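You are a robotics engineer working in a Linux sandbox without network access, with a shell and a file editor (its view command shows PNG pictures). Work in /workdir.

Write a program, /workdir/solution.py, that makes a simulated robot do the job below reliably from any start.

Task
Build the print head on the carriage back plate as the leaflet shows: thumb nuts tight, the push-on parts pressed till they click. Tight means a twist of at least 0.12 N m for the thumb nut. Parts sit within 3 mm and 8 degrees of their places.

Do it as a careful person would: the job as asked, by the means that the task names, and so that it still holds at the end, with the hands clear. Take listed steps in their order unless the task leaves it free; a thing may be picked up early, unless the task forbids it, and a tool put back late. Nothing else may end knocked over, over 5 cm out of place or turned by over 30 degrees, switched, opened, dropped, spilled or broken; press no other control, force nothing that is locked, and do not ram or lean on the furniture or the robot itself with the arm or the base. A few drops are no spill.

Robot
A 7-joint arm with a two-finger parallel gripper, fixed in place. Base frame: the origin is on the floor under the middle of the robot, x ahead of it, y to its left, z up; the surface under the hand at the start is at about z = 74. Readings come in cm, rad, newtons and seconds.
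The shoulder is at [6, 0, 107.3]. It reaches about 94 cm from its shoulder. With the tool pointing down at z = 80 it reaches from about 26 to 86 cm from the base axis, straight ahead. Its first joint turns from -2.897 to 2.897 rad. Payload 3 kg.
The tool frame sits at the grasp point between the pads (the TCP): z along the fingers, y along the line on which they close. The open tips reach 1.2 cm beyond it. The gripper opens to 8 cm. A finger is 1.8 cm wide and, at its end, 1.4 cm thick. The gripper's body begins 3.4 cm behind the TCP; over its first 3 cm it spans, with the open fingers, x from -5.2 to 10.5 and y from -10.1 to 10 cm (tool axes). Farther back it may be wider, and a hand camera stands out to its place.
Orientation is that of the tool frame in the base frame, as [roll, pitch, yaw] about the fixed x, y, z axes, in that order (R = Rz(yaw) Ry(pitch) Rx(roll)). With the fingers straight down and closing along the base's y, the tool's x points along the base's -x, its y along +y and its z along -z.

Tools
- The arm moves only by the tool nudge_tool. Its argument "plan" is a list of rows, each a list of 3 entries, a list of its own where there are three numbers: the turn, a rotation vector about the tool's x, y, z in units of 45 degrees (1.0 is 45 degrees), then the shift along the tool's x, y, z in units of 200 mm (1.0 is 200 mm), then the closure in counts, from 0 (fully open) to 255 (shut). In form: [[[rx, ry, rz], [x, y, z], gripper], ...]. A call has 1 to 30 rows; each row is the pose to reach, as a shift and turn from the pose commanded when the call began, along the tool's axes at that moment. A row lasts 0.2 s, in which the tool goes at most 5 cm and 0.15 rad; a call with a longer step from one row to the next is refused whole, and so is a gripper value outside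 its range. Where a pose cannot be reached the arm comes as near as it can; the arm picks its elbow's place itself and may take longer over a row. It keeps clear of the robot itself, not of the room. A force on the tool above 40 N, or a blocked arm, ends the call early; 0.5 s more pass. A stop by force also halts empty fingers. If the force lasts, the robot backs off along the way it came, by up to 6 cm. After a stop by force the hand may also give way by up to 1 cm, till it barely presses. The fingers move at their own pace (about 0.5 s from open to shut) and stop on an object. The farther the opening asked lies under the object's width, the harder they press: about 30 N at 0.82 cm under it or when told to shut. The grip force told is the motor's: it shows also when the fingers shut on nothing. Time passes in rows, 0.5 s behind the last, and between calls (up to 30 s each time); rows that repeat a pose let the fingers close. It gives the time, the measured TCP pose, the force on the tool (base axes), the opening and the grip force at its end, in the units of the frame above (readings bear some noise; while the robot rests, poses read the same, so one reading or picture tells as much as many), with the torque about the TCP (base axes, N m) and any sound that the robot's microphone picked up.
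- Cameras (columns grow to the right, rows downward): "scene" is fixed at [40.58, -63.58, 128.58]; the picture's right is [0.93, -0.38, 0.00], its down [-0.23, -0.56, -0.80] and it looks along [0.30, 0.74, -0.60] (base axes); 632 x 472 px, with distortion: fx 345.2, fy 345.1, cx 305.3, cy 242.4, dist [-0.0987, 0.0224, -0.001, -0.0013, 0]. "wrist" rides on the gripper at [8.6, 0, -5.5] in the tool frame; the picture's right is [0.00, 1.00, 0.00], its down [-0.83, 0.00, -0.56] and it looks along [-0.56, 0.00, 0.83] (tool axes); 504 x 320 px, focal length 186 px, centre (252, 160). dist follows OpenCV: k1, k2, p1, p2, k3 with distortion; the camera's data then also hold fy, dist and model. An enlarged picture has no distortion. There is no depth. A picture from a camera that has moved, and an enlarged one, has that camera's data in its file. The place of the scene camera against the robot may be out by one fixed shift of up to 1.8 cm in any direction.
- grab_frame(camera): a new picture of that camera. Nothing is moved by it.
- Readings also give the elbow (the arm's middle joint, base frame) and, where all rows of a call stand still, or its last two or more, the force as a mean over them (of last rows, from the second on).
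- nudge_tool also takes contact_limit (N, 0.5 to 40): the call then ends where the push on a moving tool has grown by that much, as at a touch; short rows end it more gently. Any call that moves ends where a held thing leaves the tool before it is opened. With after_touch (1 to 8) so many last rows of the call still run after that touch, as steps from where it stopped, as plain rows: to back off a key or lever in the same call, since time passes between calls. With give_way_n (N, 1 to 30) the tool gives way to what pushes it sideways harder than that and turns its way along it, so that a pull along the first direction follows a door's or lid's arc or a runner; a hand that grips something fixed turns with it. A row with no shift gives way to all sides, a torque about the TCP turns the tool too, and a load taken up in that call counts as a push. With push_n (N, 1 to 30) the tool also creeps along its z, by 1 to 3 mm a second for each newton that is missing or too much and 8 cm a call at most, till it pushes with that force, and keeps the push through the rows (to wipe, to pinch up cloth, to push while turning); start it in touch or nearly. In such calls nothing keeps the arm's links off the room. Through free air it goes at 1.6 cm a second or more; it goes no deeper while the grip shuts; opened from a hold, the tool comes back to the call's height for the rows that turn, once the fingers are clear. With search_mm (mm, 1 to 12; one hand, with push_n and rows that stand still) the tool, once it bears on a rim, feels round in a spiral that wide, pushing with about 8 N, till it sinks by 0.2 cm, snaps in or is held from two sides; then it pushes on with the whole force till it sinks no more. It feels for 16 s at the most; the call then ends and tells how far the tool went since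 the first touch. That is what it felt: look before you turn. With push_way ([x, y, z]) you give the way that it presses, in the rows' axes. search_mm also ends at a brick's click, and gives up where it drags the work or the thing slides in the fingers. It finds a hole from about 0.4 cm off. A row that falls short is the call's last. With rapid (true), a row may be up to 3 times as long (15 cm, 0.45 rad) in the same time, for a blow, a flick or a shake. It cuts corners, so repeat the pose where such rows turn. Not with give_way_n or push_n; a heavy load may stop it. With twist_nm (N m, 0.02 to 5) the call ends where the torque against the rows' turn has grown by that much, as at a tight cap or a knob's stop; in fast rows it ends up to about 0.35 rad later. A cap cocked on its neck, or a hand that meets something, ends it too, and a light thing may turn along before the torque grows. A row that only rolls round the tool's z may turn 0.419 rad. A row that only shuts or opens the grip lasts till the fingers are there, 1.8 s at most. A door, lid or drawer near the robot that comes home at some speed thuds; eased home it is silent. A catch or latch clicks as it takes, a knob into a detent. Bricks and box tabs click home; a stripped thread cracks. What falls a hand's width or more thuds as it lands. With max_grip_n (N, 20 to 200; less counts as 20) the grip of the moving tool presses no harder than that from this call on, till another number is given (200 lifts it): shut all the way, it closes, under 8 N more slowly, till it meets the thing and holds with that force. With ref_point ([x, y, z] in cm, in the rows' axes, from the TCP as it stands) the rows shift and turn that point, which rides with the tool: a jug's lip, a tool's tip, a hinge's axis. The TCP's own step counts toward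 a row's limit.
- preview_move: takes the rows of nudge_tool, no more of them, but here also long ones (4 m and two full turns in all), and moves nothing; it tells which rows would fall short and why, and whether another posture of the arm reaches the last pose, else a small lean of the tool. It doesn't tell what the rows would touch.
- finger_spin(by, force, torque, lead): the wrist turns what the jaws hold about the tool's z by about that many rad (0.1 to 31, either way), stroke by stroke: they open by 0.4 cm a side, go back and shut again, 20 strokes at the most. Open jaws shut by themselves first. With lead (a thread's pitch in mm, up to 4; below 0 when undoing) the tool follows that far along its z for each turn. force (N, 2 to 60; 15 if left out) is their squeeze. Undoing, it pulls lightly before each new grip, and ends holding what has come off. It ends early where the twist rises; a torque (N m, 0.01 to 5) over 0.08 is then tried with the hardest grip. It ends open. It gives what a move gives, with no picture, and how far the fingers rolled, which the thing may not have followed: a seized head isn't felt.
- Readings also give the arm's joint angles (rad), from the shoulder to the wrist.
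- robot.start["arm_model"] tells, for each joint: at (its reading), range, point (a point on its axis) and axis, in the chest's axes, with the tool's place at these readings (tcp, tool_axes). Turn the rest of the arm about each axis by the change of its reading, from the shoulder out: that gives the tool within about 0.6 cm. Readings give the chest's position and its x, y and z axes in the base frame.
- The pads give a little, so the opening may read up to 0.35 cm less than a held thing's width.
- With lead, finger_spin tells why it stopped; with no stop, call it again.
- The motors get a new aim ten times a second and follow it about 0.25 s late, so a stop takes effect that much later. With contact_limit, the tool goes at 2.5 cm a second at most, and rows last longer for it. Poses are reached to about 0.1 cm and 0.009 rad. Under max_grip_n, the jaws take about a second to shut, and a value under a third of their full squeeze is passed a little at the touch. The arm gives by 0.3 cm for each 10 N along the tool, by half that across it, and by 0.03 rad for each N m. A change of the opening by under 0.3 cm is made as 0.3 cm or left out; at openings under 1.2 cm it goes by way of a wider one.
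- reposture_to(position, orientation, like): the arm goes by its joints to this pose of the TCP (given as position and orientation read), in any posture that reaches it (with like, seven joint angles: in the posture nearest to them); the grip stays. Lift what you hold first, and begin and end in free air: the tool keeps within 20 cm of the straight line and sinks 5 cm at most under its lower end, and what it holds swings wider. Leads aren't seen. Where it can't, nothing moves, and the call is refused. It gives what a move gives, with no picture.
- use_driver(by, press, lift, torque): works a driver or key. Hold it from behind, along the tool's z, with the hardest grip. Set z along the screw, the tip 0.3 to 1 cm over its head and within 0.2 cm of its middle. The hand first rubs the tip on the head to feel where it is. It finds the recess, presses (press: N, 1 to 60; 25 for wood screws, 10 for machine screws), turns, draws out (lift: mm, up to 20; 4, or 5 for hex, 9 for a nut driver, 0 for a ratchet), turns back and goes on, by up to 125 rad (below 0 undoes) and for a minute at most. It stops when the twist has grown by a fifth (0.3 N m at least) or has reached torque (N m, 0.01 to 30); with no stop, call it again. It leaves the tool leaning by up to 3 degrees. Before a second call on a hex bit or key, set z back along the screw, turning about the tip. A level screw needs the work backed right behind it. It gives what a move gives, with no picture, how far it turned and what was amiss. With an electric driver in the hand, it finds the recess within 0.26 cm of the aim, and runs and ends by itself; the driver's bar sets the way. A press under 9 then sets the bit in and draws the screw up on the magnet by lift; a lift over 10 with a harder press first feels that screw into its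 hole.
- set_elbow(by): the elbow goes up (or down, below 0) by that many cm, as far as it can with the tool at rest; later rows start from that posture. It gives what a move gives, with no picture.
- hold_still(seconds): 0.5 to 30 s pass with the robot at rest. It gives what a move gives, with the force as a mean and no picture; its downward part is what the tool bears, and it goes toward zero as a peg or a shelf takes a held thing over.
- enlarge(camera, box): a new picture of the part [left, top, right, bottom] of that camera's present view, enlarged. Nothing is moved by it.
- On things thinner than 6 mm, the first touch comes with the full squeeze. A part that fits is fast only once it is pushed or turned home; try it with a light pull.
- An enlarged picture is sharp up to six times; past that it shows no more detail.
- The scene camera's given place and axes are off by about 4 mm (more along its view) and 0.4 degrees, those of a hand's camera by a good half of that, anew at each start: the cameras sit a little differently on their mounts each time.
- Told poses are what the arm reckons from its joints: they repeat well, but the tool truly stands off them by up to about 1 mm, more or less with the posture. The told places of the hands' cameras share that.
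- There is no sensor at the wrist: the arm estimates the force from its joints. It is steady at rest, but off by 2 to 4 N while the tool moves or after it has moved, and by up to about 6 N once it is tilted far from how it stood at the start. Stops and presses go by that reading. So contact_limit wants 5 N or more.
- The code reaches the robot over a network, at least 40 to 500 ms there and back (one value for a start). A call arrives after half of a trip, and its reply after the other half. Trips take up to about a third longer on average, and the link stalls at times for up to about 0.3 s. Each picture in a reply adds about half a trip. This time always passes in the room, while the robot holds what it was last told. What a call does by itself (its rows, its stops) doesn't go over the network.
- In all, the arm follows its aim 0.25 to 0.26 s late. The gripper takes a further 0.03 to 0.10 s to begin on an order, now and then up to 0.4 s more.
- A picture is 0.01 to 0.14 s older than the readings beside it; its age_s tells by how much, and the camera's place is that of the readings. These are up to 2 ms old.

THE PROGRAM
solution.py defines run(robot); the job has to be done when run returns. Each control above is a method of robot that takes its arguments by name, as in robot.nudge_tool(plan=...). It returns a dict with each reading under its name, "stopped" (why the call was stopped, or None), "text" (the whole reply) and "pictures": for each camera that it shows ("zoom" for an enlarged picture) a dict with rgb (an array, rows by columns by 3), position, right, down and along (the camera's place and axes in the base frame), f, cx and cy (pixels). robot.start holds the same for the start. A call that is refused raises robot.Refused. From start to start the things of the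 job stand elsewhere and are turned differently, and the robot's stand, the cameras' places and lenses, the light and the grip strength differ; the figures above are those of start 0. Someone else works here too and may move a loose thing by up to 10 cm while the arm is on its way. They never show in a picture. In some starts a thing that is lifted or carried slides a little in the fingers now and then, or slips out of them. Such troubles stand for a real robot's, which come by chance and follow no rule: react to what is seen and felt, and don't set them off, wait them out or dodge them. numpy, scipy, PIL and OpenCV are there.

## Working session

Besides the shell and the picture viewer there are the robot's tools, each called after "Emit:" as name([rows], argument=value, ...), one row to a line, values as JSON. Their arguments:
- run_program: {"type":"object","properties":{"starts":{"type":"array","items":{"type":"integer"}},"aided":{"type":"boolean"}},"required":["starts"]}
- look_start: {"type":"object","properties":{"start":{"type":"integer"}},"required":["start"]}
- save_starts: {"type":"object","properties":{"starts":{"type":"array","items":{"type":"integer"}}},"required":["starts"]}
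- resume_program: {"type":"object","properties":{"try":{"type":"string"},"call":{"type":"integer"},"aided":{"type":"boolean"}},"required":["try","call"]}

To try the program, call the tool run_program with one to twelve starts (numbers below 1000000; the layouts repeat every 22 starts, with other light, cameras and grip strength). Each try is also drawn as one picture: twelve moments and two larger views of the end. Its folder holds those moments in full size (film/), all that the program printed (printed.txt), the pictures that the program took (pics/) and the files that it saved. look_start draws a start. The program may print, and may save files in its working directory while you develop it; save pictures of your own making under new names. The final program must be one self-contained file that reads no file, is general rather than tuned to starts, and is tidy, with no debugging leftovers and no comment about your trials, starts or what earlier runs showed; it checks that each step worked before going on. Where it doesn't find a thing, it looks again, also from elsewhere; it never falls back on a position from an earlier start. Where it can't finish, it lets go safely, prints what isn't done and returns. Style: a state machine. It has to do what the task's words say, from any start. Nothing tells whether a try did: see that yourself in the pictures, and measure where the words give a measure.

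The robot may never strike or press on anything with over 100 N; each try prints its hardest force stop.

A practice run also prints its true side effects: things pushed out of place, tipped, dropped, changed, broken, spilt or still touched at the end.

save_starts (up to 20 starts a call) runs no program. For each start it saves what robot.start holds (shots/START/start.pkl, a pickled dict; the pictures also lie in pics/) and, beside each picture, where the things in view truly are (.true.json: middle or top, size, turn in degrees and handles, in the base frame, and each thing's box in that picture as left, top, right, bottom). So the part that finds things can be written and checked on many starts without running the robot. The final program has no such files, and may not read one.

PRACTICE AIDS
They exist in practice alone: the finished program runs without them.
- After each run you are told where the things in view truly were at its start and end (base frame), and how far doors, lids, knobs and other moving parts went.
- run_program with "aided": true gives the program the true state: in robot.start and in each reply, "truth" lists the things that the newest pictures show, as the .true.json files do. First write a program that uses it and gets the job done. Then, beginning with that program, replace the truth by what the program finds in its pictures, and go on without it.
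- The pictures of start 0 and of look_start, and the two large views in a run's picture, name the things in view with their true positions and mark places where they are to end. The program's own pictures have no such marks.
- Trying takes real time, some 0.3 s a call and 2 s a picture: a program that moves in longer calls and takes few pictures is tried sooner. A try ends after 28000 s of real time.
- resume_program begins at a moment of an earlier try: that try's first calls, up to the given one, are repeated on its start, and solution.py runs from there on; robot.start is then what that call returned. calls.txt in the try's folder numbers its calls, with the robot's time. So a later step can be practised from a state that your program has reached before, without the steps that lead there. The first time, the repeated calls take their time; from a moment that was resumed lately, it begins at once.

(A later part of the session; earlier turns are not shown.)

```bash
cd /workdir; cat src/d_fit.py src/e_find.py
```

```text
# ----------------------------------------------------------------------------------------------
# Pictures, and fitting shapes to the edges in them
# ----------------------------------------------------------------------------------------------

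WEAKEST_EDGE = 2.5
PIXEL_SPREAD = 1.5
DIRECTIONS = 8


def disc(radius):
    size = 2 * round(radius) + 1
    return cv2.getStructuringElement(cv2.MORPH_ELLIPSE, (size, size))


def lattice(step, reaches):
    """Points at even steps that reach so far from zero along x, y and z."""
    axes = [step * np.arange(-round(reach / step), round(reach / step) + 1) for reach in reaches]
    return np.stack(np.meshgrid(*axes), axis=-1).reshape(-1, 3)


def camera_pose(data):
    left, _, right = np.linalg.svd(np.array([data["right"], data["down"], data["along"]]).T)
    frame = pose(data["position"])
    frame[:3, :3] = left @ right
    return frame


def sample(image, pixels):
    pixels = np.asarray(pixels, np.float32)
    return cv2.remap(image, pixels[..., 0], pixels[..., 1], cv2.INTER_LINEAR, borderMode=cv2.BORDER_REPLICATE)


class Picture:
    """A picture of the hand camera; blockers are (shape, camera_from_shape) of things known to be in view."""

    def __init__(self, data, tool, mount, blockers=()):
        self.rgb = np.asarray(data["rgb"])
        self.focal = data["f"]
        self.centre = np.array([data["cx"], data["cy"]]) - 0.5
        self.size = np.array(self.rgb.shape[1::-1])
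        self.tool = tool
        self.camera = tool @ mount
        self.blockers = list(blockers)
        self._spread_maps = {}

    @cached_property
    def gradients(self):
        tone = cv2.GaussianBlur(np.sqrt(self.rgb.astype(np.float32) + 8), (0, 0), 1.0)
        slopes = [cv2.Sobel(tone, cv2.CV_32F, dx, 1 - dx, scale=1 / 8) for dx in (1, 0)]
        grain = np.median(np.linalg.norm(slopes[0], axis=2)) + 0.004
        return [slope / grain for slope in slopes]

    @cached_property
    def edge_maps(self):
        """For each of some directions, how sure it is that an edge runs across it: from 0 to 1 for each pixel."""
        right, down = self.gradients
        xx, xy, yy = ((first * second).sum(axis=2) for first, second in ((right, right), (right, down), (down, down)))
        maps = []
        for angle in np.arange(DIRECTIONS) * math.pi / DIRECTIONS:
            cos, sin = math.cos(angle), math.sin(angle)
            across = np.abs(cos * cos * xx + 2 * cos * sin * xy + sin * sin * yy)
            strength = np.maximum(np.sqrt(across) - 1.2 * np.sqrt(np.abs(xx + yy - across)) - 1.5, 0)
            maps.append(strength / (strength + 4))
        return maps

    def match(self, shape, frame, offsets, tolerance):
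        """How well the shape's edges lie on the picture's within tolerance, if camera_from_shape is shifted by each offset."""
        points, _, normals = self.visible_edges(shape, frame, margin=-40)
        if len(points) < 10:
            return np.zeros(len(offsets))
        every = slice(None, None, math.ceil(len(points) / 160))
        radius = int(np.clip(round(tolerance * self.focal / frame[2, 3]), 1, 20))
        if radius not in self._spread_maps:
            spread = [cv2.GaussianBlur(cv2.dilate(one, disc(radius)), (0, 0), radius / 2) for one in self.edge_maps]
            self._spread_maps[radius] = np.pad(spread, ((0, 0), (1, 1), (1, 1)), constant_values=0.2)
        directions = np.round(np.arctan2(normals[every, 1], normals[every, 0]) * DIRECTIONS / math.pi).astype(int) % DIRECTIONS
        moved = (apply(frame, points[every]) + offsets[:, None]).astype(np.float32)
        columns, rows = np.moveaxis(np.clip(self.pixels(moved) + 1.5, 0, self.size + 1).astype(int), 2, 0)
        return self._spread_maps[radius][directions, rows, columns].mean(axis=1)

    def pixels(self, points):
        """Pixels of points that are given in the camera's frame."""
        return self.centre + self.focal * points[..., :2] / np.maximum(points[..., 2:], 0.1)

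    def project(self, points):
        return self.pixels(apply(inverse(self.camera), points))

    def inside(self, pixels, margin=0):
        return ((pixels >= margin) & (pixels <= self.size - 1 - margin)).all(axis=-1)

    def onto_level(self, pixels, height):
        """Where the rays through the pixels meet a level plane."""
        flat = (np.asarray(pixels, float) - self.centre) / self.focal
        rays = np.concatenate([flat, np.ones_like(flat[..., :1])], axis=-1) @ self.camera[:3, :3].T
        return self.camera[:3, 3] + rays * (height - self.camera[2, 3]) / np.minimum(rays[..., 2:], -1e-3)

    def visible_edges(self, shape, frame, margin=3):
        """The shape's edge points in view, with their pixels and normals; frame is camera_from_shape."""
        eye = inverse(frame)[:3, 3]
        points, tangents = shape.edges_from(eye)
        pixels = self.pixels(apply(frame, points))
        along = self.pixels(apply(frame, points + 0.01 * tangents)) - pixels
        keep = self.inside(pixels, margin) & (np.linalg.norm(along, axis=1) > 0.002 * self.focal / norm(eye))
        keep[keep] = ~shape.hides(points[keep], eye)
        for blocker, place in self.blockers:
            back = inverse(place)
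            keep[keep] = ~blocker.hides(apply(back @ frame, points[keep]), back[:3, 3], blocker.margin)
        return points[keep], pixels[keep], unit(along[keep])[:, ::-1] * (1, -1)

    def edge_strength(self, pixels, normals):
        """How much the picture changes across the given directions and not along them, in units of its grain."""
        right, down = (sample(slope, pixels) for slope in self.gradients)
        nx, ny = normals[..., :1], normals[..., 1:]
        across = np.linalg.norm(right * nx + down * ny, axis=-1)
        return np.maximum(across - 0.6 * np.linalg.norm(down * nx - right * ny, axis=-1), 0)

    def nearest_edges(self, pixels, normals, reach):
        """Offset along each normal to the likeliest edge within reach, and the weight that it deserves."""
        steps = np.arange(-math.ceil(reach) - 1, math.ceil(reach) + 2, dtype=np.float32)
        strength = self.edge_strength(pixels[:, None] + steps[:, None] * normals[:, None], normals[:, None])
        before, middle, after = strength[:, :-2], strength[:, 1:-1], strength[:, 2:]
        peaks = (middle >= before) & (middle > after) & (middle > WEAKEST_EDGE)
        score = peaks * np.sqrt(np.minimum(middle, 40)) * np.exp(-((steps[1:-1] / reach) ** 2))
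        rows, best = np.arange(len(pixels)), score.argmax(axis=1)
        before, middle, after = before[rows, best], middle[rows, best], after[rows, best]
        offsets = steps[1:-1][best] + 0.5 * (after - before) / np.maximum(2 * middle - before - after, 1e-6)
        found = peaks[rows, best]
        return np.where(found, offsets, 0), found * middle**2 / (middle**2 + (2 * WEAKEST_EDGE) ** 2)


@dataclass
class Fit:
    state: np.ndarray
    spread: np.ndarray
    shares: list
    counts: list
    frame: np.ndarray = None

    @property
    def share(self):
        """The part of all edge points in view that lie on an edge of their picture."""
        return float(np.dot(self.shares, self.counts) / max(sum(self.counts), 1))


def fit_edges(sights, frames_of, spreads, start=None, reaches=(10, 7, 5, 3, 2, 2)):
    """Finds the state that lays each (picture, shape) of sights on its edges.

    frames_of(state) gives camera_from_shape for each sight; spreads tell how far from zero the state is expected.
    """
    spreads = np.asarray(spreads, float)
    state = np.zeros(len(spreads)) if start is None else np.array(start, float)
    for reach in reaches:
        matches = []
        for (picture, shape), frame in zip(sights, frames_of(state)):
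            points, pixels, normals = picture.visible_edges(shape, frame)
            offsets, weights = picture.nearest_edges(pixels, normals, reach) if len(points) else (np.zeros(0),) * 2
            matches.append((points, normals, (pixels * normals).sum(axis=1) + offsets, weights))

        def misfits(trial):
            return [
                (picture.pixels(apply(frame, points)) * normals).sum(axis=1) - goals
                for (picture, _), frame, (points, normals, goals, _) in zip(sights, frames_of(trial), matches)
            ]

        misfit = np.concatenate(misfits(state))
        trust = np.concatenate([match[3] for match in matches])
        slopes = np.stack([np.concatenate(misfits(state + step)) - misfit for step in np.eye(len(state)) * 1e-4], 1) / 1e-4
        step = np.zeros(len(state))
        for scale in (0.7, 0.5, 0.35, 0.3):
            weights = trust / (1 + ((misfit + slopes @ step) / (scale * reach)) ** 2) ** 2 / PIXEL_SPREAD**2
            normal = slopes.T @ (slopes * weights[:, None]) + np.diag(spreads**-2)
            step = -np.linalg.solve(normal, slopes.T @ (weights * misfit) + state / spreads**2)
        state = state + step
    hits = [(np.abs(misfit) < 1.2) & (match[3] > 0) for misfit, match in zip(misfits(state), matches)]
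    shares = [float(hit.mean()) if len(hit) else 0.0 for hit in hits]
    return Fit(state, np.sqrt(np.diag(np.linalg.inv(normal))), shares, [len(hit) for hit in hits])


# ----------------------------------------------------------------------------------------------
# Finding things on the bench
# ----------------------------------------------------------------------------------------------


@lru_cache(maxsize=4)
def tints_of(picture):
    """Lightness, redness and blueness of each pixel, as logarithms, against those of the bench's wood."""
    red, green, blue = np.moveaxis(np.log(cv2.GaussianBlur(picture.rgb.astype(np.float32), (0, 0), 0.8) + 8), 2, 0)
    tints = np.dstack([green, red - green, blue - green])
    wood = np.array([np.median(green), 0.16, -0.3])
    for tolerance in (0.22, 0.12, 0.08):
        near = np.linalg.norm((tints - wood) * (0.15, 1, 1), axis=2) < tolerance
        if near.any():
            wood = np.median(tints[near], axis=0)
    return tints - wood.astype(np.float32)


def jig_guesses(picture):
    """Poses of grey rectangles of about the jig's size."""
    cell = 0.25
    corner = picture.camera[:2, 3] - 60
    grid = corner + cell * np.dstack(np.mgrid[:480, :480][::-1])
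    pixels = picture.project(np.dstack([grid, np.full(grid.shape[:2], TABLE + 0.5)]))
    tints = sample(tints_of(picture), pixels)
    grey = picture.inside(pixels) & (tints[..., 2] > 0.17) & (np.abs(tints[..., 1] + 0.15) < 0.2)
    grey = cv2.morphologyEx(ndimage.binary_fill_holes(grey).astype(np.uint8), cv2.MORPH_OPEN, disc(3 / cell))
    for contour in cv2.findContours(grey, cv2.RETR_EXTERNAL, cv2.CHAIN_APPROX_NONE)[0]:
        centre, (length, width), degrees = cv2.minAreaRect(contour)
        if length < width:
            length, width, degrees = width, length, degrees + 90
        if abs(length * cell - 17.6) < 3 and abs(width * cell - 10.4) < 2.5:
            yield pose((*(corner + cell * np.array(centre)), TABLE), Z * math.radians(degrees))


def fit_pose(pictures, shape, frame, spreads=(1, 1, 0.05, 0.002, 0.002, 0.3), reaches=(10, 7, 5, 3, 2, 2)):
    """Fits a thing that stands still; the spreads are those of its shift and turn in the base frame."""
    backs = [inverse(picture.camera) for picture in pictures]
    sights = [(picture, shape) for picture in pictures]
    fit = fit_edges(sights, lambda state: [back @ nudged(frame, state) for back in backs], spreads, reaches=reaches)
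    fit.frame = nudged(frame, fit.state)
    return fit


# Least and most lightness, redness and blueness of each paint
PAINTS = {
    "orange": ((-1.4, 0.22, -1.3), (0.5, 0.8, -0.08)),
    "red": ((-2.2, 0.5, -0.08), (0.1, 2.0, 0.7)),
    "teal": ((-1.6, -2.0, 0.1), (0.6, -0.42, 0.56)),
    "green": ((-1.6, -2.0, -0.6), (0.6, -0.42, 0.14)),
    "blue": ((-2.0, -2.0, 0.5), (0.4, -0.28, 2.0)),
    "yellow": ((-1.4, -0.2, -4.0), (0.9, 0.3, -0.4)),
    "brass": ((-1.4, -0.2, -1.3), (1.2, 0.25, -0.2)),
    "black": ((-4.0, -0.36, -0.05), (-0.65, 0.25, 0.7)),
    "steel": ((-0.7, -0.32, 0.09), (1.2, 0.04, 0.5)),
}


def grown(mask, radius):
    return cv2.dilate(mask.astype(np.uint8), disc(radius)) > 0


def silhouette(picture, thing, paint=None):
    mask = np.zeros(picture.size[::-1], np.uint8)
    for corners, _, own in thing.kind.shape.solids:
        if paint in (None, own):
            pixels = np.clip(picture.project(apply(thing.frame, corners)), -9999, 9999)
            cv2.fillConvexPoly(mask, cv2.convexHull(pixels.round().astype(np.int32)), 1)
    return mask > 0


def covered(picture, things, paint=None):
    """Where the things show in the picture, or their pieces that have the paint."""
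    mask = np.zeros(picture.size[::-1], bool)
    for thing in things:
        mask |= silhouette(picture, thing, paint)
    return grown(mask, 3)


def painted(picture, paint):
    low, high = PAINTS[paint]
    tints = tints_of(picture)
    return ((tints > low) & (tints < high)).all(axis=2)


def patch_map(picture, mask, kind):
    """How clearly the mask has a patch of about the size of the kind's painted body at each pixel, and its radius."""
    distance = norm(picture.onto_level(picture.size / 2, TABLE) - picture.camera[:3, 3])
    radius = math.sqrt(np.ptp(kind.painted[:, :2], axis=0).prod() / math.pi) * picture.focal / distance
    shrink = min(1.0, 6 / radius)
    small = cv2.resize(mask.astype(np.float32), None, fx=shrink, fy=shrink, interpolation=cv2.INTER_AREA)
    core, around = (cv2.GaussianBlur(small, (0, 0), width * radius * shrink, borderType=cv2.BORDER_CONSTANT) for width in (0.6, 1.5))
    return cv2.resize(core - around, mask.shape[::-1], interpolation=cv2.INTER_CUBIC), radius


def peaks(values, reach, least):
    """The indices of the values that are the largest within reach, the highest first."""
    found = np.argwhere((values > least) & (values == ndimage.maximum_filter(values, 2 * round(reach) + 1)))
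    return found[np.argsort(-values[tuple(found.T)])]


def search(picture, shape, frames, reach, step, spreads):
    """The best fit of the shape within reach, sideways, of any of the frames."""
    back = inverse(picture.camera)
    offsets = lattice(step, (reach, reach, 0))
    scores = np.array([picture.match(shape, back @ frame, offsets @ back[:3, :3].T, 0.7 * step) for frame in frames])
    best = np.argsort(-scores.max(axis=1))[:3]
    starts = [shift(*offsets[scores[index].argmax()]) @ frames[index] for index in best]
    pixels = max(3.0, 1.5 * step * picture.focal / norm((back @ frames[0])[:3, 3]))
    fits = [fit_pose([picture], shape, start, spreads, (*np.geomspace(pixels, 2, 4), 2)) for start in starts]
    return max(fits, key=lambda fit: fit.share)


LYING = (0.5, 0.5, 0.02, 0.002, 0.002, 0.2)


def identify(picture, kind, pixel, rests):
    """The kind's best fit to the patch at the pixel; in doubt it is taken to be upright."""
    reach = 0.3 * kind.radius + 0.3
    step = max(0.1, reach / 6)
    things = []
    for rest in rests:
        period = kind.period if abs(rest[2, 2]) > 0.9 else FULL_TURN
        count = max(1, math.ceil(period * kind.radius / step / 2))
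        spot = picture.onto_level(pixel, TABLE + apply(rest, kind.patch)[2])
        turned = [turn(Z, period * index / count) @ rest for index in range(count)]
        frames = [shift(*(spot - apply(frame, kind.patch))) @ frame for frame in turned]
        fit = search(picture, kind.shape, frames, reach, step, LYING)
        things.append(Thing(kind, fit.frame, fit.share))
    return max(things, key=lambda thing: thing.share + 0.03 * thing.upright)


def bare_wood(picture):
    tints = tints_of(picture)
    return (np.hypot(tints[..., 1], tints[..., 2]) < 0.11 + 0.08 * np.abs(tints[..., 0])) & (tints[..., 0] > -1.2)


def judge(picture, thing, paint, clear):
    """Weighs a sighting by its edges, its paint and its clear surroundings; a large part beats what shows within it."""
    kind = thing.kind
    scale = picture.focal / norm(thing.middle - picture.camera[:3, 3])
    seen = picture.inside(picture.project(thing.corners), 0.4 * scale).mean()
    thing.merit, thing.sure = 0.0, False
    if thing.share > 0.56 and seen >= (0.7 if kind.radius > 4 else 1):
        whole = silhouette(picture, thing)
        ring = grown(whole, 0.6 * scale) & ~grown(whole, 0.2 * scale)
        inside, outside, around = paint[silhouette(picture, thing, kind.paint)].mean(), paint[ring].mean(), clear[ring].mean()
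        if inside > 0.25 and outside < 0.25 and around > 0.5:
            thing.merit = thing.share + min(inside, 0.4) + around + 0.5 * math.log(kind.radius)
            thing.sure = thing.share > max(0.65, 1.1 - inside) and around > 0.92


def detect(picture, known=(), tumbled=()):
    """The parts on the bench besides the known ones, and the doubtful ones; tumbled kinds may lie in any way."""
    wood, taken = bare_wood(picture), covered(picture, known)
    sightings = []
    for kind in KINDS:
        paint = painted(picture, kind.paint) & ~taken
        clearness, radius = patch_map(picture, ndimage.binary_fill_holes(paint) & ~taken, kind)
        for row, column in peaks(clearness, 0.8 * radius, 0.16):
            around = picture.onto_level((column, row), TABLE + 1) + (kind.radius + 0.6) * Shape.spokes(Z, 24)
            if taken[row, column] or sample((wood | taken).astype(np.float32), picture.project(around)[None]).mean() < 0.4:
                continue
            thing = identify(picture, kind, (column, row), kind.rests if kind in tumbled else kind.rests[:1])
            judge(picture, thing, paint, wood | taken)
            sightings.append(thing)
            if thing.sure:
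                taken = taken | covered(picture, [thing])
    found = []
    for thing in sorted(sightings, key=lambda thing: -thing.merit):
        if thing.merit > 0 and covered(picture, found)[silhouette(picture, thing)].mean() < 0.4:
            found.append(thing)
    return found, [thing for thing in sightings if thing not in found]


def likely_places(pictures, kind, known, middle):
    """Points, at any height, where the pictures agree on a patch of the kind's paint that no known thing explains."""
    step = 0.3
    axes = [middle[0] + np.arange(-16, 16, step), middle[1] + np.arange(-16, 16, step), TABLE + np.arange(0.3, 11, step)]
    points = np.stack(np.meshgrid(*axes, indexing="ij"), axis=-1)
    total, count = np.zeros(points.shape[:3]), np.zeros(points.shape[:3])
    for picture in pictures:
        paint = ndimage.binary_fill_holes(painted(picture, kind.paint)) & ~covered(picture, known, kind.paint)
        pixels = picture.project(points.reshape(-1, len(axes[2]), 3))
        inside = picture.inside(pixels).reshape(total.shape)
        total += inside * np.sqrt(sample(patch_map(picture, paint, kind)[0], pixels).clip(min=0)).reshape(total.shape)
        count += inside
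    return [points[tuple(index)] for index in peaks(total / (count + 1), kind.radius / step, 0.17)]


def fit_anyhow(pictures, kind, place, attitude):
    """The kind's best fit at the place in any pose that is not too far from the attitude of the given frame."""
    step = min(0.5, 1.2 / kind.radius)
    turns = [rotvec for rotvec in lattice(step, [5 * step] * 3) if norm(rotvec) < 5.2 * step]
    reach = 0.15 * kind.radius + 0.3
    offsets = lattice(reach / 2, [reach] * 3)
    backs = [inverse(picture.camera) for picture in pictures]
    blockers = [picture.blockers for picture in pictures]
    starts = []
    for picture in pictures:
        picture.blockers = []
    for rotvec in turns:
        frame = pose(rotvec=rotvec) @ attitude
        frame = shift(*(place - apply(frame, kind.patch))) @ frame
        scores = sum(picture.match(kind.shape, back @ frame, offsets @ back[:3, :3].T, 0.4 * reach) for picture, back in zip(pictures, backs))
        starts.append((scores.max() - 0.01 * norm(rotvec), shift(*offsets[scores.argmax()]) @ frame))
    for picture, own in zip(pictures, blockers):
        picture.blockers = own
    starts = sorted(starts, key=lambda start: -start[0])[:20]
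    fits = [fit_pose(pictures, kind.shape, frame, (0.5, 0.5, 0.5, 0.3, 0.3, 0.3), (14, 11, 8, 6, 4, 3, 2, 2)) for _, frame in starts]
    fit = max(fits, key=lambda fit: fit.share * (sum(fit.counts) > 60) - 0.01 * norm(twist_between(attitude, fit.frame)[3:]))
    return Thing(kind, fit.frame, fit.share)
```

```bash
cd /workdir; cat src/f_arm.py
```

```text
# ----------------------------------------------------------------------------------------------
# The arm and its hand camera
# ----------------------------------------------------------------------------------------------

SHOULDER = np.array([6.0, 0.0, 107.3])
DOWN = turn(Y, math.pi)
FULL_OPENING = 8.0
ROLL_MIDDLE = 0.785
LONGEST_STRETCH = 70.3
GIVE = 0.03  # cm for each N along the fingers
FIRM_GRIP = 100  # N; more than the fingers have, but they close slowly under any limit


def tool_pose(position, heading, lean=0.0):
    """Fingers down, the camera looking along the heading; a lean above zero lowers the camera's side."""
    return pose(position, Z * heading) @ turn(Y, -lean) @ DOWN


def polar(position):
    x, y = position[:2] - SHOULDER[:2]
    return np.array([math.hypot(x, y), math.atan2(y, x), position[2]])


def from_polar(radius, azimuth, z):
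    return np.array([SHOULDER[0] + radius * math.cos(azimuth), radius * math.sin(azimuth), z])


def wrist_roll(tool):
    """How far the last joint stands from the middle of its range."""
    return wrap(math.atan2(-tool[0, 1], tool[1, 1]) - polar(tool[:3, 3])[1] - ROLL_MIDDLE)


def stretch(tool):
    """How far the upper arm and the forearm have to span."""
    wrist = tool[:3, 3] - 20.7 * tool[:3, 2] - SHOULDER
    along = wrist @ tool[:3, 2]
    return math.hypot(along, norm(wrist - along * tool[:3, 2]) - 8.8)


def in_reach(tool):
    """Whether the arm gets there with some travel left in its joints."""
    radius, azimuth, _ = polar(tool[:3, 3])
    outward = math.atan2(tool[:2, 2] @ (math.cos(azimuth), math.sin(azimuth)), -tool[2, 2])
    return 22 < stretch(tool) < LONGEST_STRETCH and abs(wrist_roll(tool)) < 2.55 and outward < max(0.05, 0.0127 * radius - 0.36)


def path(start, end, step=4.0, turn_step=0.13):
    """Poses that lead round the shoulder from start to end, within the arm's reach and the last joint's range."""
    first, last = polar(start[:3, 3]), polar(end[:3, 3])
    swing = wrist_roll(end) + last[1] - wrist_roll(start) - first[1]
    rest = rotvec_of(turn(Z, -swing) @ end @ inverse(start))
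    length = norm((last - first) * (1, max(first[0], last[0]), 1))
    count = max(1, math.ceil(length / step), math.ceil((abs(swing) + norm(rest)) / turn_step))
    longest = max(LONGEST_STRETCH, stretch(start), stretch(end))
    poses = []
    for done in np.arange(1, count + 1) / count:
        tool = turn(Z, done * swing) @ pose(rotvec=done * rest) @ start
        radius, azimuth, z = first + done * (last - first)
        tool[:3, 3] = from_polar(radius, azimuth, z)
        tool[:3, 3] = from_polar(radius - max(stretch(tool) - longest, 0), azimuth, z)
        poses.append(tool)
    return poses


class Arm:
    """Moves to poses of the base frame. The robot takes steps from its commanded pose, which aim keeps track of."""

    def __init__(self, robot):
        self.robot = robot
        self.asked_opening = FULL_OPENING
        self._read(robot.start)
        self.aim = self.tool

    def _read(self, reply):
        self.reply = reply
        self.tool = pose(reply["position"], Rotation.from_euler("xyz", reply["orientation"]).as_rotvec())
        self.opening = reply["gripper_width"]
        self.stopped = bool(reply["stopped"])
        self.clicked = any(sound in str(reply.get("heard")) for sound in ("snap", "click"))

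    def follow(self, poses, openings=None, **options):
        """Runs one row for each pose; tells whether it got through all of them."""
        openings = openings or [self.asked_opening] * len(poses)
        steps = [inverse(self.aim) @ frame for frame in poses]
        rows = [
            [(rotvec_of(step) / (math.pi / 4)).tolist(), (step[:3, 3] / 20).tolist(), closure_for(opening)]
            for step, opening in zip(steps, openings)
        ]
        self._read(self.robot.nudge_tool(plan=rows, **options))
        self.asked_opening = openings[-1]
        self.aim = self.tool if self.stopped else poses[-1]
        return not self.stopped

    def move(self, target, opening=None):
        """Goes through free air; tells whether it arrived."""
        poses = path(self.aim, target)
        for first in range(0, len(poses), 22):
            some = poses[first : first + 22]
            self.follow(some, None if opening is None else [opening] * len(some))
            error = twist_between(some[-1], self.tool)
            if self.stopped or norm(error[:3]) > 0.6 or norm(error[3:]) > 0.05:
                self.aim = self.tool
                return False
        self.aim = nudged(self.aim, error * np.where(np.abs(error) > 0.15, 1, 0.3))
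        return True

    def rise(self, height, opening=None):
        return self.move(shift(z=height) @ self.aim, opening)

    def descend(self, drops, limit, aside=(0, 0), up=Z):
        """Goes down in a straight line, a row for each of the drops, till it touches; tells whether it did."""
        start = shift(*aside) @ self.aim
        if not self.follow([shift(*-drop * up) @ start for drop in drops], contact_limit=limit):
            self.aim = shift(*up * ((self.tool - start)[:3, 3] @ up)) @ start
        return self.stopped

    def press(self, force, rows=5):
        """Pushes down with a force and eases off again; tells whether something clicked."""
        start = self.aim
        self.follow([start] * rows, push_n=force)
        clicked, reached = self.clicked, shift(z=self.tool[2, 3] - start[2, 3]) @ start
        self.aim = shift(z=-GIVE * max(self.reply["ft_force"][2], 0)) @ reached
        self.follow([reached])
        return clicked or self.clicked

    def grip(self, opening, force=FIRM_GRIP):
        for _ in range(3):
            if self.follow([self.aim], [opening], max_grip_n=force):
                break


def closure_for(opening):
    return int(np.clip(round(255 * (1 - opening / FULL_OPENING)), 0, 255))


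class Eye:
    def __init__(self, robot, arm):
        self.robot = robot
        self.arm = arm
        self.whole = robot.start["pictures"]["wrist"]
        self.told_mount = inverse(arm.tool) @ camera_pose(self.whole)
        self.mount = self.told_mount

    def _picture(self, data):
        fingers = (finger_shape(self.arm.opening), inverse(self.mount))
        return Picture(data, self.arm.tool, self.mount, [fingers])

    def wide(self):
        return self._picture(self.robot.grab_frame(camera="wrist")["pictures"]["wrist"])

    def enlarged(self, centre, zoom):
        size = np.array(self.whole["rgb"].shape[1::-1])
        half = size / 2 / np.clip(zoom, 1.01, 6)
        centre = np.clip(centre, half + 0.01, size - half - 0.01)
        box = np.concatenate([centre - half, centre + half]).tolist()
        return self._picture(self.robot.enlarge(camera="wrist", box=box)["pictures"]["zoom"])

    def on(self, points, margin=0.4):
        """A picture that just holds the points, with a margin in cm."""
        whole = Picture(self.whole, self.arm.tool, self.mount)
        pixels = whole.project(points) + 0.5
        border = margin * whole.focal / norm(np.mean(points, axis=0) - whole.camera[:3, 3])
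        low, high = pixels.min(axis=0) - border, pixels.max(axis=0) + border
        return self.enlarged((low + high) / 2, (whole.size / (high - low)).min())

    def calibrate(self):
        """Finds where the camera truly sits from how it sees the fingers; tells whether that worked."""
        fingers = finger_shape(FULL_OPENING)
        tips = [apply(self.arm.tool, fingers.points[fingers.points[:, 1] * side > 0]) for side in SIDES]
        sights = [(self.on(points, 0.8), fingers) for points in tips]
        for picture, _ in sights:
            picture.blockers = []

        def frames_of(state):
            return [inverse(nudged(self.told_mount, state))] * len(sights)

        offsets = lattice(0.08, (0.96, 0.96, 0.96))
        turned = -offsets @ self.told_mount[:3, :3]
        scores = sum(picture.match(fingers, inverse(self.told_mount), turned, 0.05) for picture, _ in sights)
        fit = fit_edges(sights, frames_of, [0.3] * 3 + [0.003] * 3, (*offsets[scores.argmax()], 0, 0, 0), (7, 5, 3, 2, 2))
        self.mount = nudged(self.told_mount, fit.state)
        return fit.share > 0.68

    def refine(self, pictures, shape, frame):
        """Fits a thing and the camera's place on the hand together to pictures from several sides."""

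        def frames_of(state):
            return [inverse(picture.tool @ nudged(self.mount, state[6:])) @ nudged(frame, state[:6]) for picture in pictures]

        spreads = (1, 1, 0.3, 0.002, 0.002, 0.2, 0.01, 0.01, 0.01, 0.002, 0.002, 0.002)
        fit = fit_edges([(picture, shape) for picture in pictures], frames_of, spreads, reaches=(10, 8, 6, 4, 3, 2, 2))
        fit.frame = nudged(frame, fit.state[:6])
        if fit.share > 0.6:
            self.mount = nudged(self.mount, fit.state[6:])
        return fit
```

```bash
cd /workdir; cat src/g_plan.py
```

```text
# ----------------------------------------------------------------------------------------------
# What stands on the bench, and where the hand has room
# ----------------------------------------------------------------------------------------------

CELL = 0.2
CELLS = 640
TALLEST_PART = 4.6
WALL = 5.2
MARGINS = (0.0, 0.2, 0.4, 0.6, 1.0, 1.4)


class Bench:
    """The things on the bench, and a map of heights in which all that is neither wood nor a part is furniture."""

    def __init__(self, frame):
        self.holder, self.back = Thing(HOLDER, frame), Thing(BACK, frame)
        self.mounted = [self.back]
        self.loose = []
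        self.failed = []  # poses of the tool at which a part could not be taken
        self.corner = frame[:2, 3] - CELL * CELLS / 2
        self.grid = np.dstack([self.corner + CELL * np.dstack(np.mgrid[:CELLS, :CELLS][::-1]), np.full((CELLS, CELLS), TABLE)])
        self.slant = np.full((CELLS, CELLS), np.inf)
        self.free = np.zeros((CELLS, CELLS), bool)
        self.furniture = np.zeros((CELLS, CELLS), np.float32)

    @property
    def things(self):
        return [self.holder, *self.mounted, *self.loose]

    @property
    def sure_things(self):
        return [thing for thing in self.things if thing.sure]

    def seat_of(self, step):
        return self.back.frame @ shift(*step.seat)

    def follow(self, thing, frame):
        """Shifts and turns the print head in its holder so that one of its parts lies under the frame."""
        change = level_change(thing.frame, frame)
        for part in self.mounted:
            part.frame = change @ part.frame

    def add(self, thing):
        """Lists a loose part in place of any that were thought to be where it is, unless they were seen better."""
        rivals = [other for other in self.loose if other.overlaps(thing)]
        if thing.merit == math.inf or all(other.merit < thing.merit for other in rivals):
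            self.loose = [other for other in self.loose if other not in rivals] + [thing]

    def may_hold(self, point):
        """Whether a part could lie with its middle at the point, which is neither in the air nor deep in furniture."""
        row, column = self.cells(point)
        near = self.heights()[max(row - 10, 0) : row + 11, max(column - 10, 0) : column + 11]
        return near.min() < WALL + 5 * self.free[row, column] and point[2] - TABLE < near.max() + 3

    def cells(self, points):
        columns, rows = np.moveaxis(np.clip((points[..., :2] - self.corner) / CELL + 0.5, 0, CELLS - 1).astype(int), -1, 0)
        return rows, columns

    def record(self, picture):
        """Takes note of where the bench is free; of all pictures, the one from most nearly above counts."""
        explained = bare_wood(picture)
        for thing in self.things:
            explained |= grown(silhouette(picture, thing), 8)
        pixels = picture.project(self.grid)
        slant = np.linalg.norm(self.grid[..., :2] - picture.camera[:2, 3], axis=2)
        better = picture.inside(pixels) & (slant < self.slant + 0.5)
        self.slant[better] = slant[better]
        self.free[better] = sample(explained.astype(np.float32), pixels)[better] > 0.9
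        for thing in self.things:
            self.free |= self._draw(np.zeros((CELLS, CELLS), np.float32), thing) > 0
        self._raise_furniture()

    def _raise_furniture(self):
        """Furniture is taken to rise from its foot like a leaning leaflet, and large pieces to start with a wall."""
        seen = np.isfinite(self.slant)
        labels, _ = ndimage.label(ndimage.binary_opening(self.free & seen, disc(2)))
        floor = np.isin(labels, np.nonzero(np.bincount(labels.ravel())[1:] * CELL**2 > 300)[0] + 1)
        blocked = ndimage.binary_opening(~floor & seen, disc(1)).astype(np.uint8)
        large = np.zeros_like(blocked)
        for contour in cv2.findContours(blocked, cv2.RETR_EXTERNAL, cv2.CHAIN_APPROX_SIMPLE)[0]:
            hull = cv2.convexHull(contour)
            if cv2.contourArea(contour) * CELL**2 > 25:
                cv2.fillPoly(large, [hull if cv2.contourArea(hull) * CELL**2 < 400 else contour], 1)
        large = large[tuple(ndimage.distance_transform_edt(~seen, return_distances=False, return_indices=True))] | large
        large = cv2.morphologyEx(large, cv2.MORPH_CLOSE, disc(1.6 / CELL))
        depth = np.maximum(ndimage.distance_transform_edt(blocked | large) * CELL, self._leaflet_depth(large))
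        self.furniture = np.maximum((depth > 0) * (0.8 + 1.5 * depth), large * WALL).clip(max=28).astype(np.float32)

    def _leaflet_depth(self, large):
        """What stands behind the holder leans back, and has upright sides: how far each cell of it is from its foot."""
        square = cv2.getRotationMatrix2D((CELLS / 2, CELLS / 2), math.degrees(yaw_of(self.holder.frame)), 1)
        behind = cv2.warpAffine(large, square, large.shape, flags=cv2.INTER_NEAREST) > 0
        behind[: CELLS // 2 + round(12 / CELL)] = False
        depth = (np.cumsum(behind, axis=0) * CELL).astype(np.float32)
        return cv2.warpAffine(depth, square, large.shape, flags=cv2.WARP_INVERSE_MAP) * large

    def _draw(self, heights, thing):
        for corners, _, _ in thing.kind.shape.solids:
            corners = apply(thing.frame, corners)
            hull = cv2.convexHull(np.round((corners[:, :2] - self.corner) / CELL * 16).astype(np.int32))
            left, top, width, height = cv2.boundingRect(np.clip(hull // 16, 0, CELLS - 1))
            window = heights[top : top + height + 1, left : left + width + 1]
            solid = np.zeros(window.shape, np.float32)
            cv2.fillConvexPoly(solid, hull - 16 * np.int32([left, top]), corners[:, 2].max() - TABLE, shift=4)
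            np.maximum(window, solid, out=window)
        return heights

    def heights(self, without=(), added=()):
        heights = self.furniture.copy()
        for thing in (*self.things, *added):
            if thing not in without:
                self._draw(heights, thing)
        return heights


class Room:
    """The room that the bench leaves, if some things are taken away and others are added."""

    def __init__(self, bench, without=(), added=()):
        self.bench = bench
        heights = bench.heights(without, added)
        self.layers = [TABLE + cv2.dilate(heights, disc(margin / CELL)) for margin in MARGINS]

    def around(self, points, below=0.0):
        """The widest margin that the points keep sideways; below zero, how deep they would strike something."""
        cells = self.bench.cells(points)
        depths = [(layer[cells] + below - points[:, 2]).max() for layer in self.layers]
        return max((margin for margin, depth in zip(MARGINS, depths) if depth <= 0), default=-depths[0])

    def for_hand(self, tool, opening):
        points, below = hand_points(round(opening, 1))
        return self.around(apply(tool, points), below)

    def sight(self, tool, point):
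        """Whether the camera has a free view of the point."""
        return self.around(np.linspace(point, apply(tool, (8.6, 0, -5.5)), 30)[3:]) >= 0.2

    def travel_height(self, start, end, opening, load=None):
        """The height of the tool at which it and the points that it carries pass over everything on the way."""
        points, below = hand_points(round(opening, 1))
        if load is not None:
            points, below = np.vstack([points, load]), np.concatenate([below, np.zeros(len(load))])
        least = TALLEST_PART if norm(end[:2, 3] - start[:2, 3]) > 3 else 0
        needs = []
        for tool in [start, *path(start, end, 1.2, 0.1)]:
            placed = apply(tool, points)
            ground = np.maximum(self.layers[4][self.bench.cells(placed)], TABLE + least)
            needs.append(tool[2, 3] + (ground + below - placed[:, 2]).max())
        return max(needs) + 0.8


# ----------------------------------------------------------------------------------------------
# Choosing how to take a part and where to bring it
# ----------------------------------------------------------------------------------------------

SPARE_OPENING = 0.9
HOVER = 4.0
DRAG = 7.0
DRAG_OPENING = 1.0
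LEANS = np.radians((0, 8, -8, 16, -16, 22, -22, 28, -28, -36))
SKEWS = np.radians((-50, -40, -30, -20, -10, 10, 20, 30, 40, 50))
LIFTS = (0.4, 0.7, 1.0)
RIGHTING_LEAN = math.radians(-50)
HEADINGS = np.arange(24) * FULL_TURN / 24


@dataclass
class Grasp:
    grip: Grip
    heading: float
    lean: float
    skew: float  # the angle by which the closing fingers turn the part
    tool: np.ndarray
    room: float = 0.0
    merit: float = 0.0

    @property
    def opening(self):
        return self.grip.width / math.cos(self.skew) + 2.8 * abs(math.tan(self.skew)) + SPARE_OPENING


def hand_over(point, heading, lean):
    """The pose of the tool above the point at which the fingertips are on its level."""
    return tool_pose(point + Z * (1.2 * math.cos(lean) + 0.9 * abs(math.sin(lean))), heading, lean)


def tips_on(thing, grip, lean):
    """Where the fingertips take a part that lies level."""
    tips = apply(thing.frame, grip.point)
    if thing.upright:
        return tips
    low, high = thing.corners[:, 2].min(), thing.corners[:, 2].max()
    middle = thing.kind.middle.copy()
    if lean == RIGHTING_LEAN:
        middle[2] = max(middle[2], thing.kind.top - 0.5)
    return np.append((tips if grip.axis[2] else apply(thing.frame, middle))[:2], max(low + 0.15, high - 1.7))


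def headings_for(thing, grip):
    """The headings of the hand at which the fingers close along the grip's axis, on a part that lies level."""
    if not thing.kind.period and abs(thing.frame[2, 2]) > 0.5:
        return HEADINGS
    axis = thing.frame[:3, :3] @ grip.axis if thing.kind.period else np.cross(thing.frame[:3, 2], Z)
    return [math.atan2(axis[1], axis[0]) + side * math.pi / 2 for side in SIDES] if abs(axis[2]) < 0.5 else []


def grasps(thing, room, leans, skews=(0,), lifts=(0,)):
    """All ways within reach to take the thing, the best first; lifts make the fingers take it higher up."""
    tilt, up = thing.tilt, thing.up
    level = Thing(thing.kind, inverse(tilt) @ thing.frame)
    top = apply(level.frame, thing.kind.painted)[:, 2].max()
    found = []
    for grip in thing.kind.grips:
        for heading, lean, skew, lift in product(headings_for(level, grip), leans, skews, lifts):
            tips = tips_on(level, grip, lean) + Z * lift
            grasp = Grasp(grip, heading + skew, lean, skew, tilt @ hand_over(tips, heading + skew, lean))
            if abs(skew) > grip.skew or grasp.opening > FULL_OPENING or (lift and tips[2] > top - 0.35):
                continue
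            if in_reach(grasp.tool) and in_reach(shift(*HOVER * up) @ grasp.tool):
                failures = sum(norm(twist_between(tool, grasp.tool) * (1, 1, 1, 3, 3, 3)) < 1 for tool in room.bench.failed)
                ways = (0, 1.5, HOVER) if up[2] < 0.99 else (0,)
                grasp.room = min(room.for_hand(shift(*way * up) @ grasp.tool, grasp.opening) for way in ways) if failures < 2 else -math.inf
                effort = 0.6 * math.acos(min(-grasp.tool[2, 2], 1)) + abs(skew) + 0.5 * lift + 0.06 * abs(wrist_roll(grasp.tool))
                grasp.merit = min(grasp.room, 1.0) + 0.3 * room.sight(grasp.tool, thing.middle) - effort - 0.5 * failures
                found.append(grasp)
    return sorted(found, key=lambda grasp: -grasp.merit)


def best_seating(kind, seat, hold, width, room):
    """(merit, turn of the part on its seat) for a part that has the pose hold in the tool's frame."""
    options = []
    for angle in np.arange(0, FULL_TURN - 0.01, kind.period or FULL_TURN / 24):
        tool = seat @ turn(Z, angle) @ inverse(hold)
        if in_reach(tool):
            margin = room.for_hand(tool, width + 0.5)
            view = room.sight(tool, seat[:3, 3] + Z)
            options.append((min(margin, 0.6) + 0.3 * view - 0.1 * abs(wrist_roll(tool)), angle))
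    return max(options, default=None)


@dataclass
class Plan:
    thing: Thing
    grasp: Grasp
    to_seat: bool  # if not, the part is set down where it can be taken better
    turn_up: bool = False
    drag: np.ndarray = None  # if given, the part is not gripped but dragged so far

    def __post_init__(self):
        self.hold = inverse(nudged(self.grasp.tool, np.append(np.zeros(5), -self.grasp.skew))) @ self.thing.frame


def mounting_plan(thing, seat, room):
    """A plan that takes an upright part straight to its seat."""
    for grasp in grasps(thing, room, LEANS[:1]) if thing.upright else ():
        plan = Plan(thing, grasp, to_seat=True)
        if grasp.grip.mounts and grasp.room >= 0.2 and best_seating(thing.kind, seat, plan.hold, grasp.grip.width, room):
            return plan
    return None


def righting_plan(thing, room):
    """A plan that takes a fallen part from its top end with a steep lean, so that the hand can turn it up."""
    for grasp in grasps(thing, room, [RIGHTING_LEAN]):
        if grasp.room >= 0.2 and (thing.frame[:3, 2] @ direction(grasp.heading) > 0.7 or thing.frame[2, 2] < -0.7):
            return Plan(thing, grasp, to_seat=False, turn_up=True)
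    return None


def shifting_plan(thing, room, least_room=0.2):
    """A plan that takes the part in whichever way there is."""
    for skews, lifts in (((0,), (0,)), ((0,), LIFTS), (SKEWS, (0,))):
        for grasp in grasps(thing, room, LEANS, skews, lifts):
            if grasp.room >= least_room:
                return Plan(thing, grasp, to_seat=False)
    return None


def useful_plan(thing, seat, room):
    return mounting_plan(thing, seat, room) if thing.upright else righting_plan(thing, room)


def clearing_plan(thing, bench):
    """A plan that takes away a loose neighbour which keeps the hand from the part."""
    others = sorted((other for other in bench.loose if other is not thing), key=lambda other: norm(other.middle - thing.middle))
    near = [other for other in others[:6] if norm(other.middle - thing.middle) < 17]
    if shifting_plan(thing, Room(bench, [thing, *near])):
        for group in (group for count in (1, 2, 3) for group in combinations(near, count)):
            if shifting_plan(thing, Room(bench, [thing, *group])):
                plan = best_of(shifting_plan(other, Room(bench, [other])) for other in group)
                if plan:
                    return plan
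    return None


def dragging_plan(thing, bench):
    """A plan that sets the fingertips behind the part and drags it to where it can be taken."""
    room, crowded = Room(bench, [thing]), Room(bench)
    outline = apply(thing.frame, thing.kind.shape.points) + 0.1 * Z
    plans = []
    for heading, side in product(HEADINGS, SIDES):
        way = side * direction(heading)
        if min(room.around(outline + distance * way) for distance in np.arange(1, DRAG + 1)) < 0.2:
            continue
        rear = thing.middle - way * ((thing.middle - thing.corners) @ way).max()
        for lean, gap in product(LEANS, (1.3, 1.8, 2.3)):
            tool = hand_over((*(rear - gap * way)[:2], TABLE + 0.4), heading, lean)
            poses = [shift(*distance * way) @ tool for distance in np.linspace(0, gap + DRAG, 5)]
            if all(map(in_reach, poses)) and crowded.for_hand(tool, DRAG_OPENING) >= 0.2:
                margin = min(room.for_hand(one, DRAG_OPENING) for one in poses)
                if margin >= 0.2:
                    grasp = Grasp(Grip(X, DRAG_OPENING - SPARE_OPENING, ()), heading, lean, 0, tool, margin)
                    grasp.merit = min(margin, 1.0) - 0.6 * abs(lean) - 0.3 * norm(thing.middle[:2] - tool[:2, 3])
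                    plans.append(Plan(thing, grasp, to_seat=False, drag=(gap - 0.9 + DRAG) * way))
                    break
    for plan in sorted(plans, key=lambda plan: -plan.grasp.merit):
        if shifting_plan(Thing(thing.kind, shift(*DRAG * unit(plan.drag)) @ thing.frame), room, 0.6):
            return plan
    return None


def best_of(plans):
    return max(filter(None, plans), key=lambda plan: plan.grasp.merit + plan.to_seat + plan.thing.share, default=None)


def plan_for(things, seat, bench):
    """The most direct plan that brings one of the parts nearer to the seat; with no seat, out into the open."""
    rooms = [(thing, Room(bench, [thing])) for thing in things]
    return (
        (seat is not None and best_of(useful_plan(thing, seat, room) for thing, room in rooms))
        or best_of(shifting_plan(thing, room) for thing, room in rooms)
        or best_of(clearing_plan(thing, bench) for thing in things)
        or best_of(dragging_plan(thing, bench) for thing in things if not thing.perched)
        or best_of(shifting_plan(thing, room, -0.3) for thing, room in rooms)
    )


def hemmed_in(bench, steps):
    """The loose parts that the hand would no longer get at when their turn comes."""
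    found = []
    for thing in bench.loose:
        last = max(index for index, step in enumerate(steps) if step.kind is thing.kind)
        built = [Thing(step.kind, bench.seat_of(step)) for step in steps[:last]]
        if not shifting_plan(thing, Room(bench, bench.loose, built), 0.4):
            found.append(thing)
    return found


def free_spots(bench, near):
    """Spots in easy reach with much room round them, the best first."""
    room = ndimage.distance_transform_edt((bench.heights() == 0) & np.isfinite(bench.slant))[::10, ::10].ravel() * CELL
    spots = bench.grid[::10, ::10].reshape(-1, 3)
    radii = np.linalg.norm(spots[:, :2] - SHOULDER[:2], axis=1)
    distances = sum(np.linalg.norm(spots - place, axis=1) for place in (near, bench.holder.middle))
    merits = np.minimum(room, 9) - 0.3 * np.maximum(np.abs(radii - 52) - 8, 0) - 0.04 * distances
    return spots[np.argsort(-merits)[:12]]


def gaps_below(tool, hold, plan):
    """How far the held part and the hand are above the bench."""
    points, below = hand_points(round(plan.grasp.opening, 1))
    part = apply(tool @ hold, plan.thing.kind.shape.corners)[:, 2].min()
    return np.array([part, (apply(tool, points)[:, 2] - below).min() - 0.1]) - TABLE


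def setting_down(plan, hold, seat, bench):
    """The tool's pose at which the held part rests on a free spot, from where it can be taken further."""
    kind, room = plan.thing.kind, Room(bench)

    def mishap(lean):
        part, hand = gaps_below(tool_pose(TABLE * Z, 0, lean), hold, plan)
        return plan.grasp.lean + math.pi / 2 - lean + 0.35 * max(part - hand, 0)

    lean = min(plan.grasp.lean + np.radians(np.arange(50, 91)), key=mishap) if plan.turn_up else plan.grasp.lean
    fallback = None
    for spot in free_spots(bench, plan.thing.middle):
        for heading in polar(spot)[1] + np.radians(sorted(range(-105, 196, 15), key=abs)):
            tool = tool_pose(spot, heading, lean)
            tool[2, 3] -= gaps_below(tool, hold, plan).min()
            clear = room.around(apply(shift(z=0.3) @ tool @ hold, kind.shape.points)) >= 1.0
            if clear and in_reach(tool) and room.for_hand(tool, plan.grasp.opening) >= 0.6:
                rest = settled(kind, tool @ hold)
                outward = direction(polar(spot)[1])
                if all(useful_plan(Thing(kind, shift(*side * 2 * outward) @ rest), seat, room) for side in SIDES):
                    return tool
                fallback = tool if fallback is None else fallback
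    return fallback


def settled(kind, frame):
    """The pose in which the part comes to rest on the bench if it is let go."""
    level = inverse(Thing(kind, frame).tilt) @ frame
    return shift(z=TABLE - apply(level, kind.shape.corners)[:, 2].min()) @ level
```

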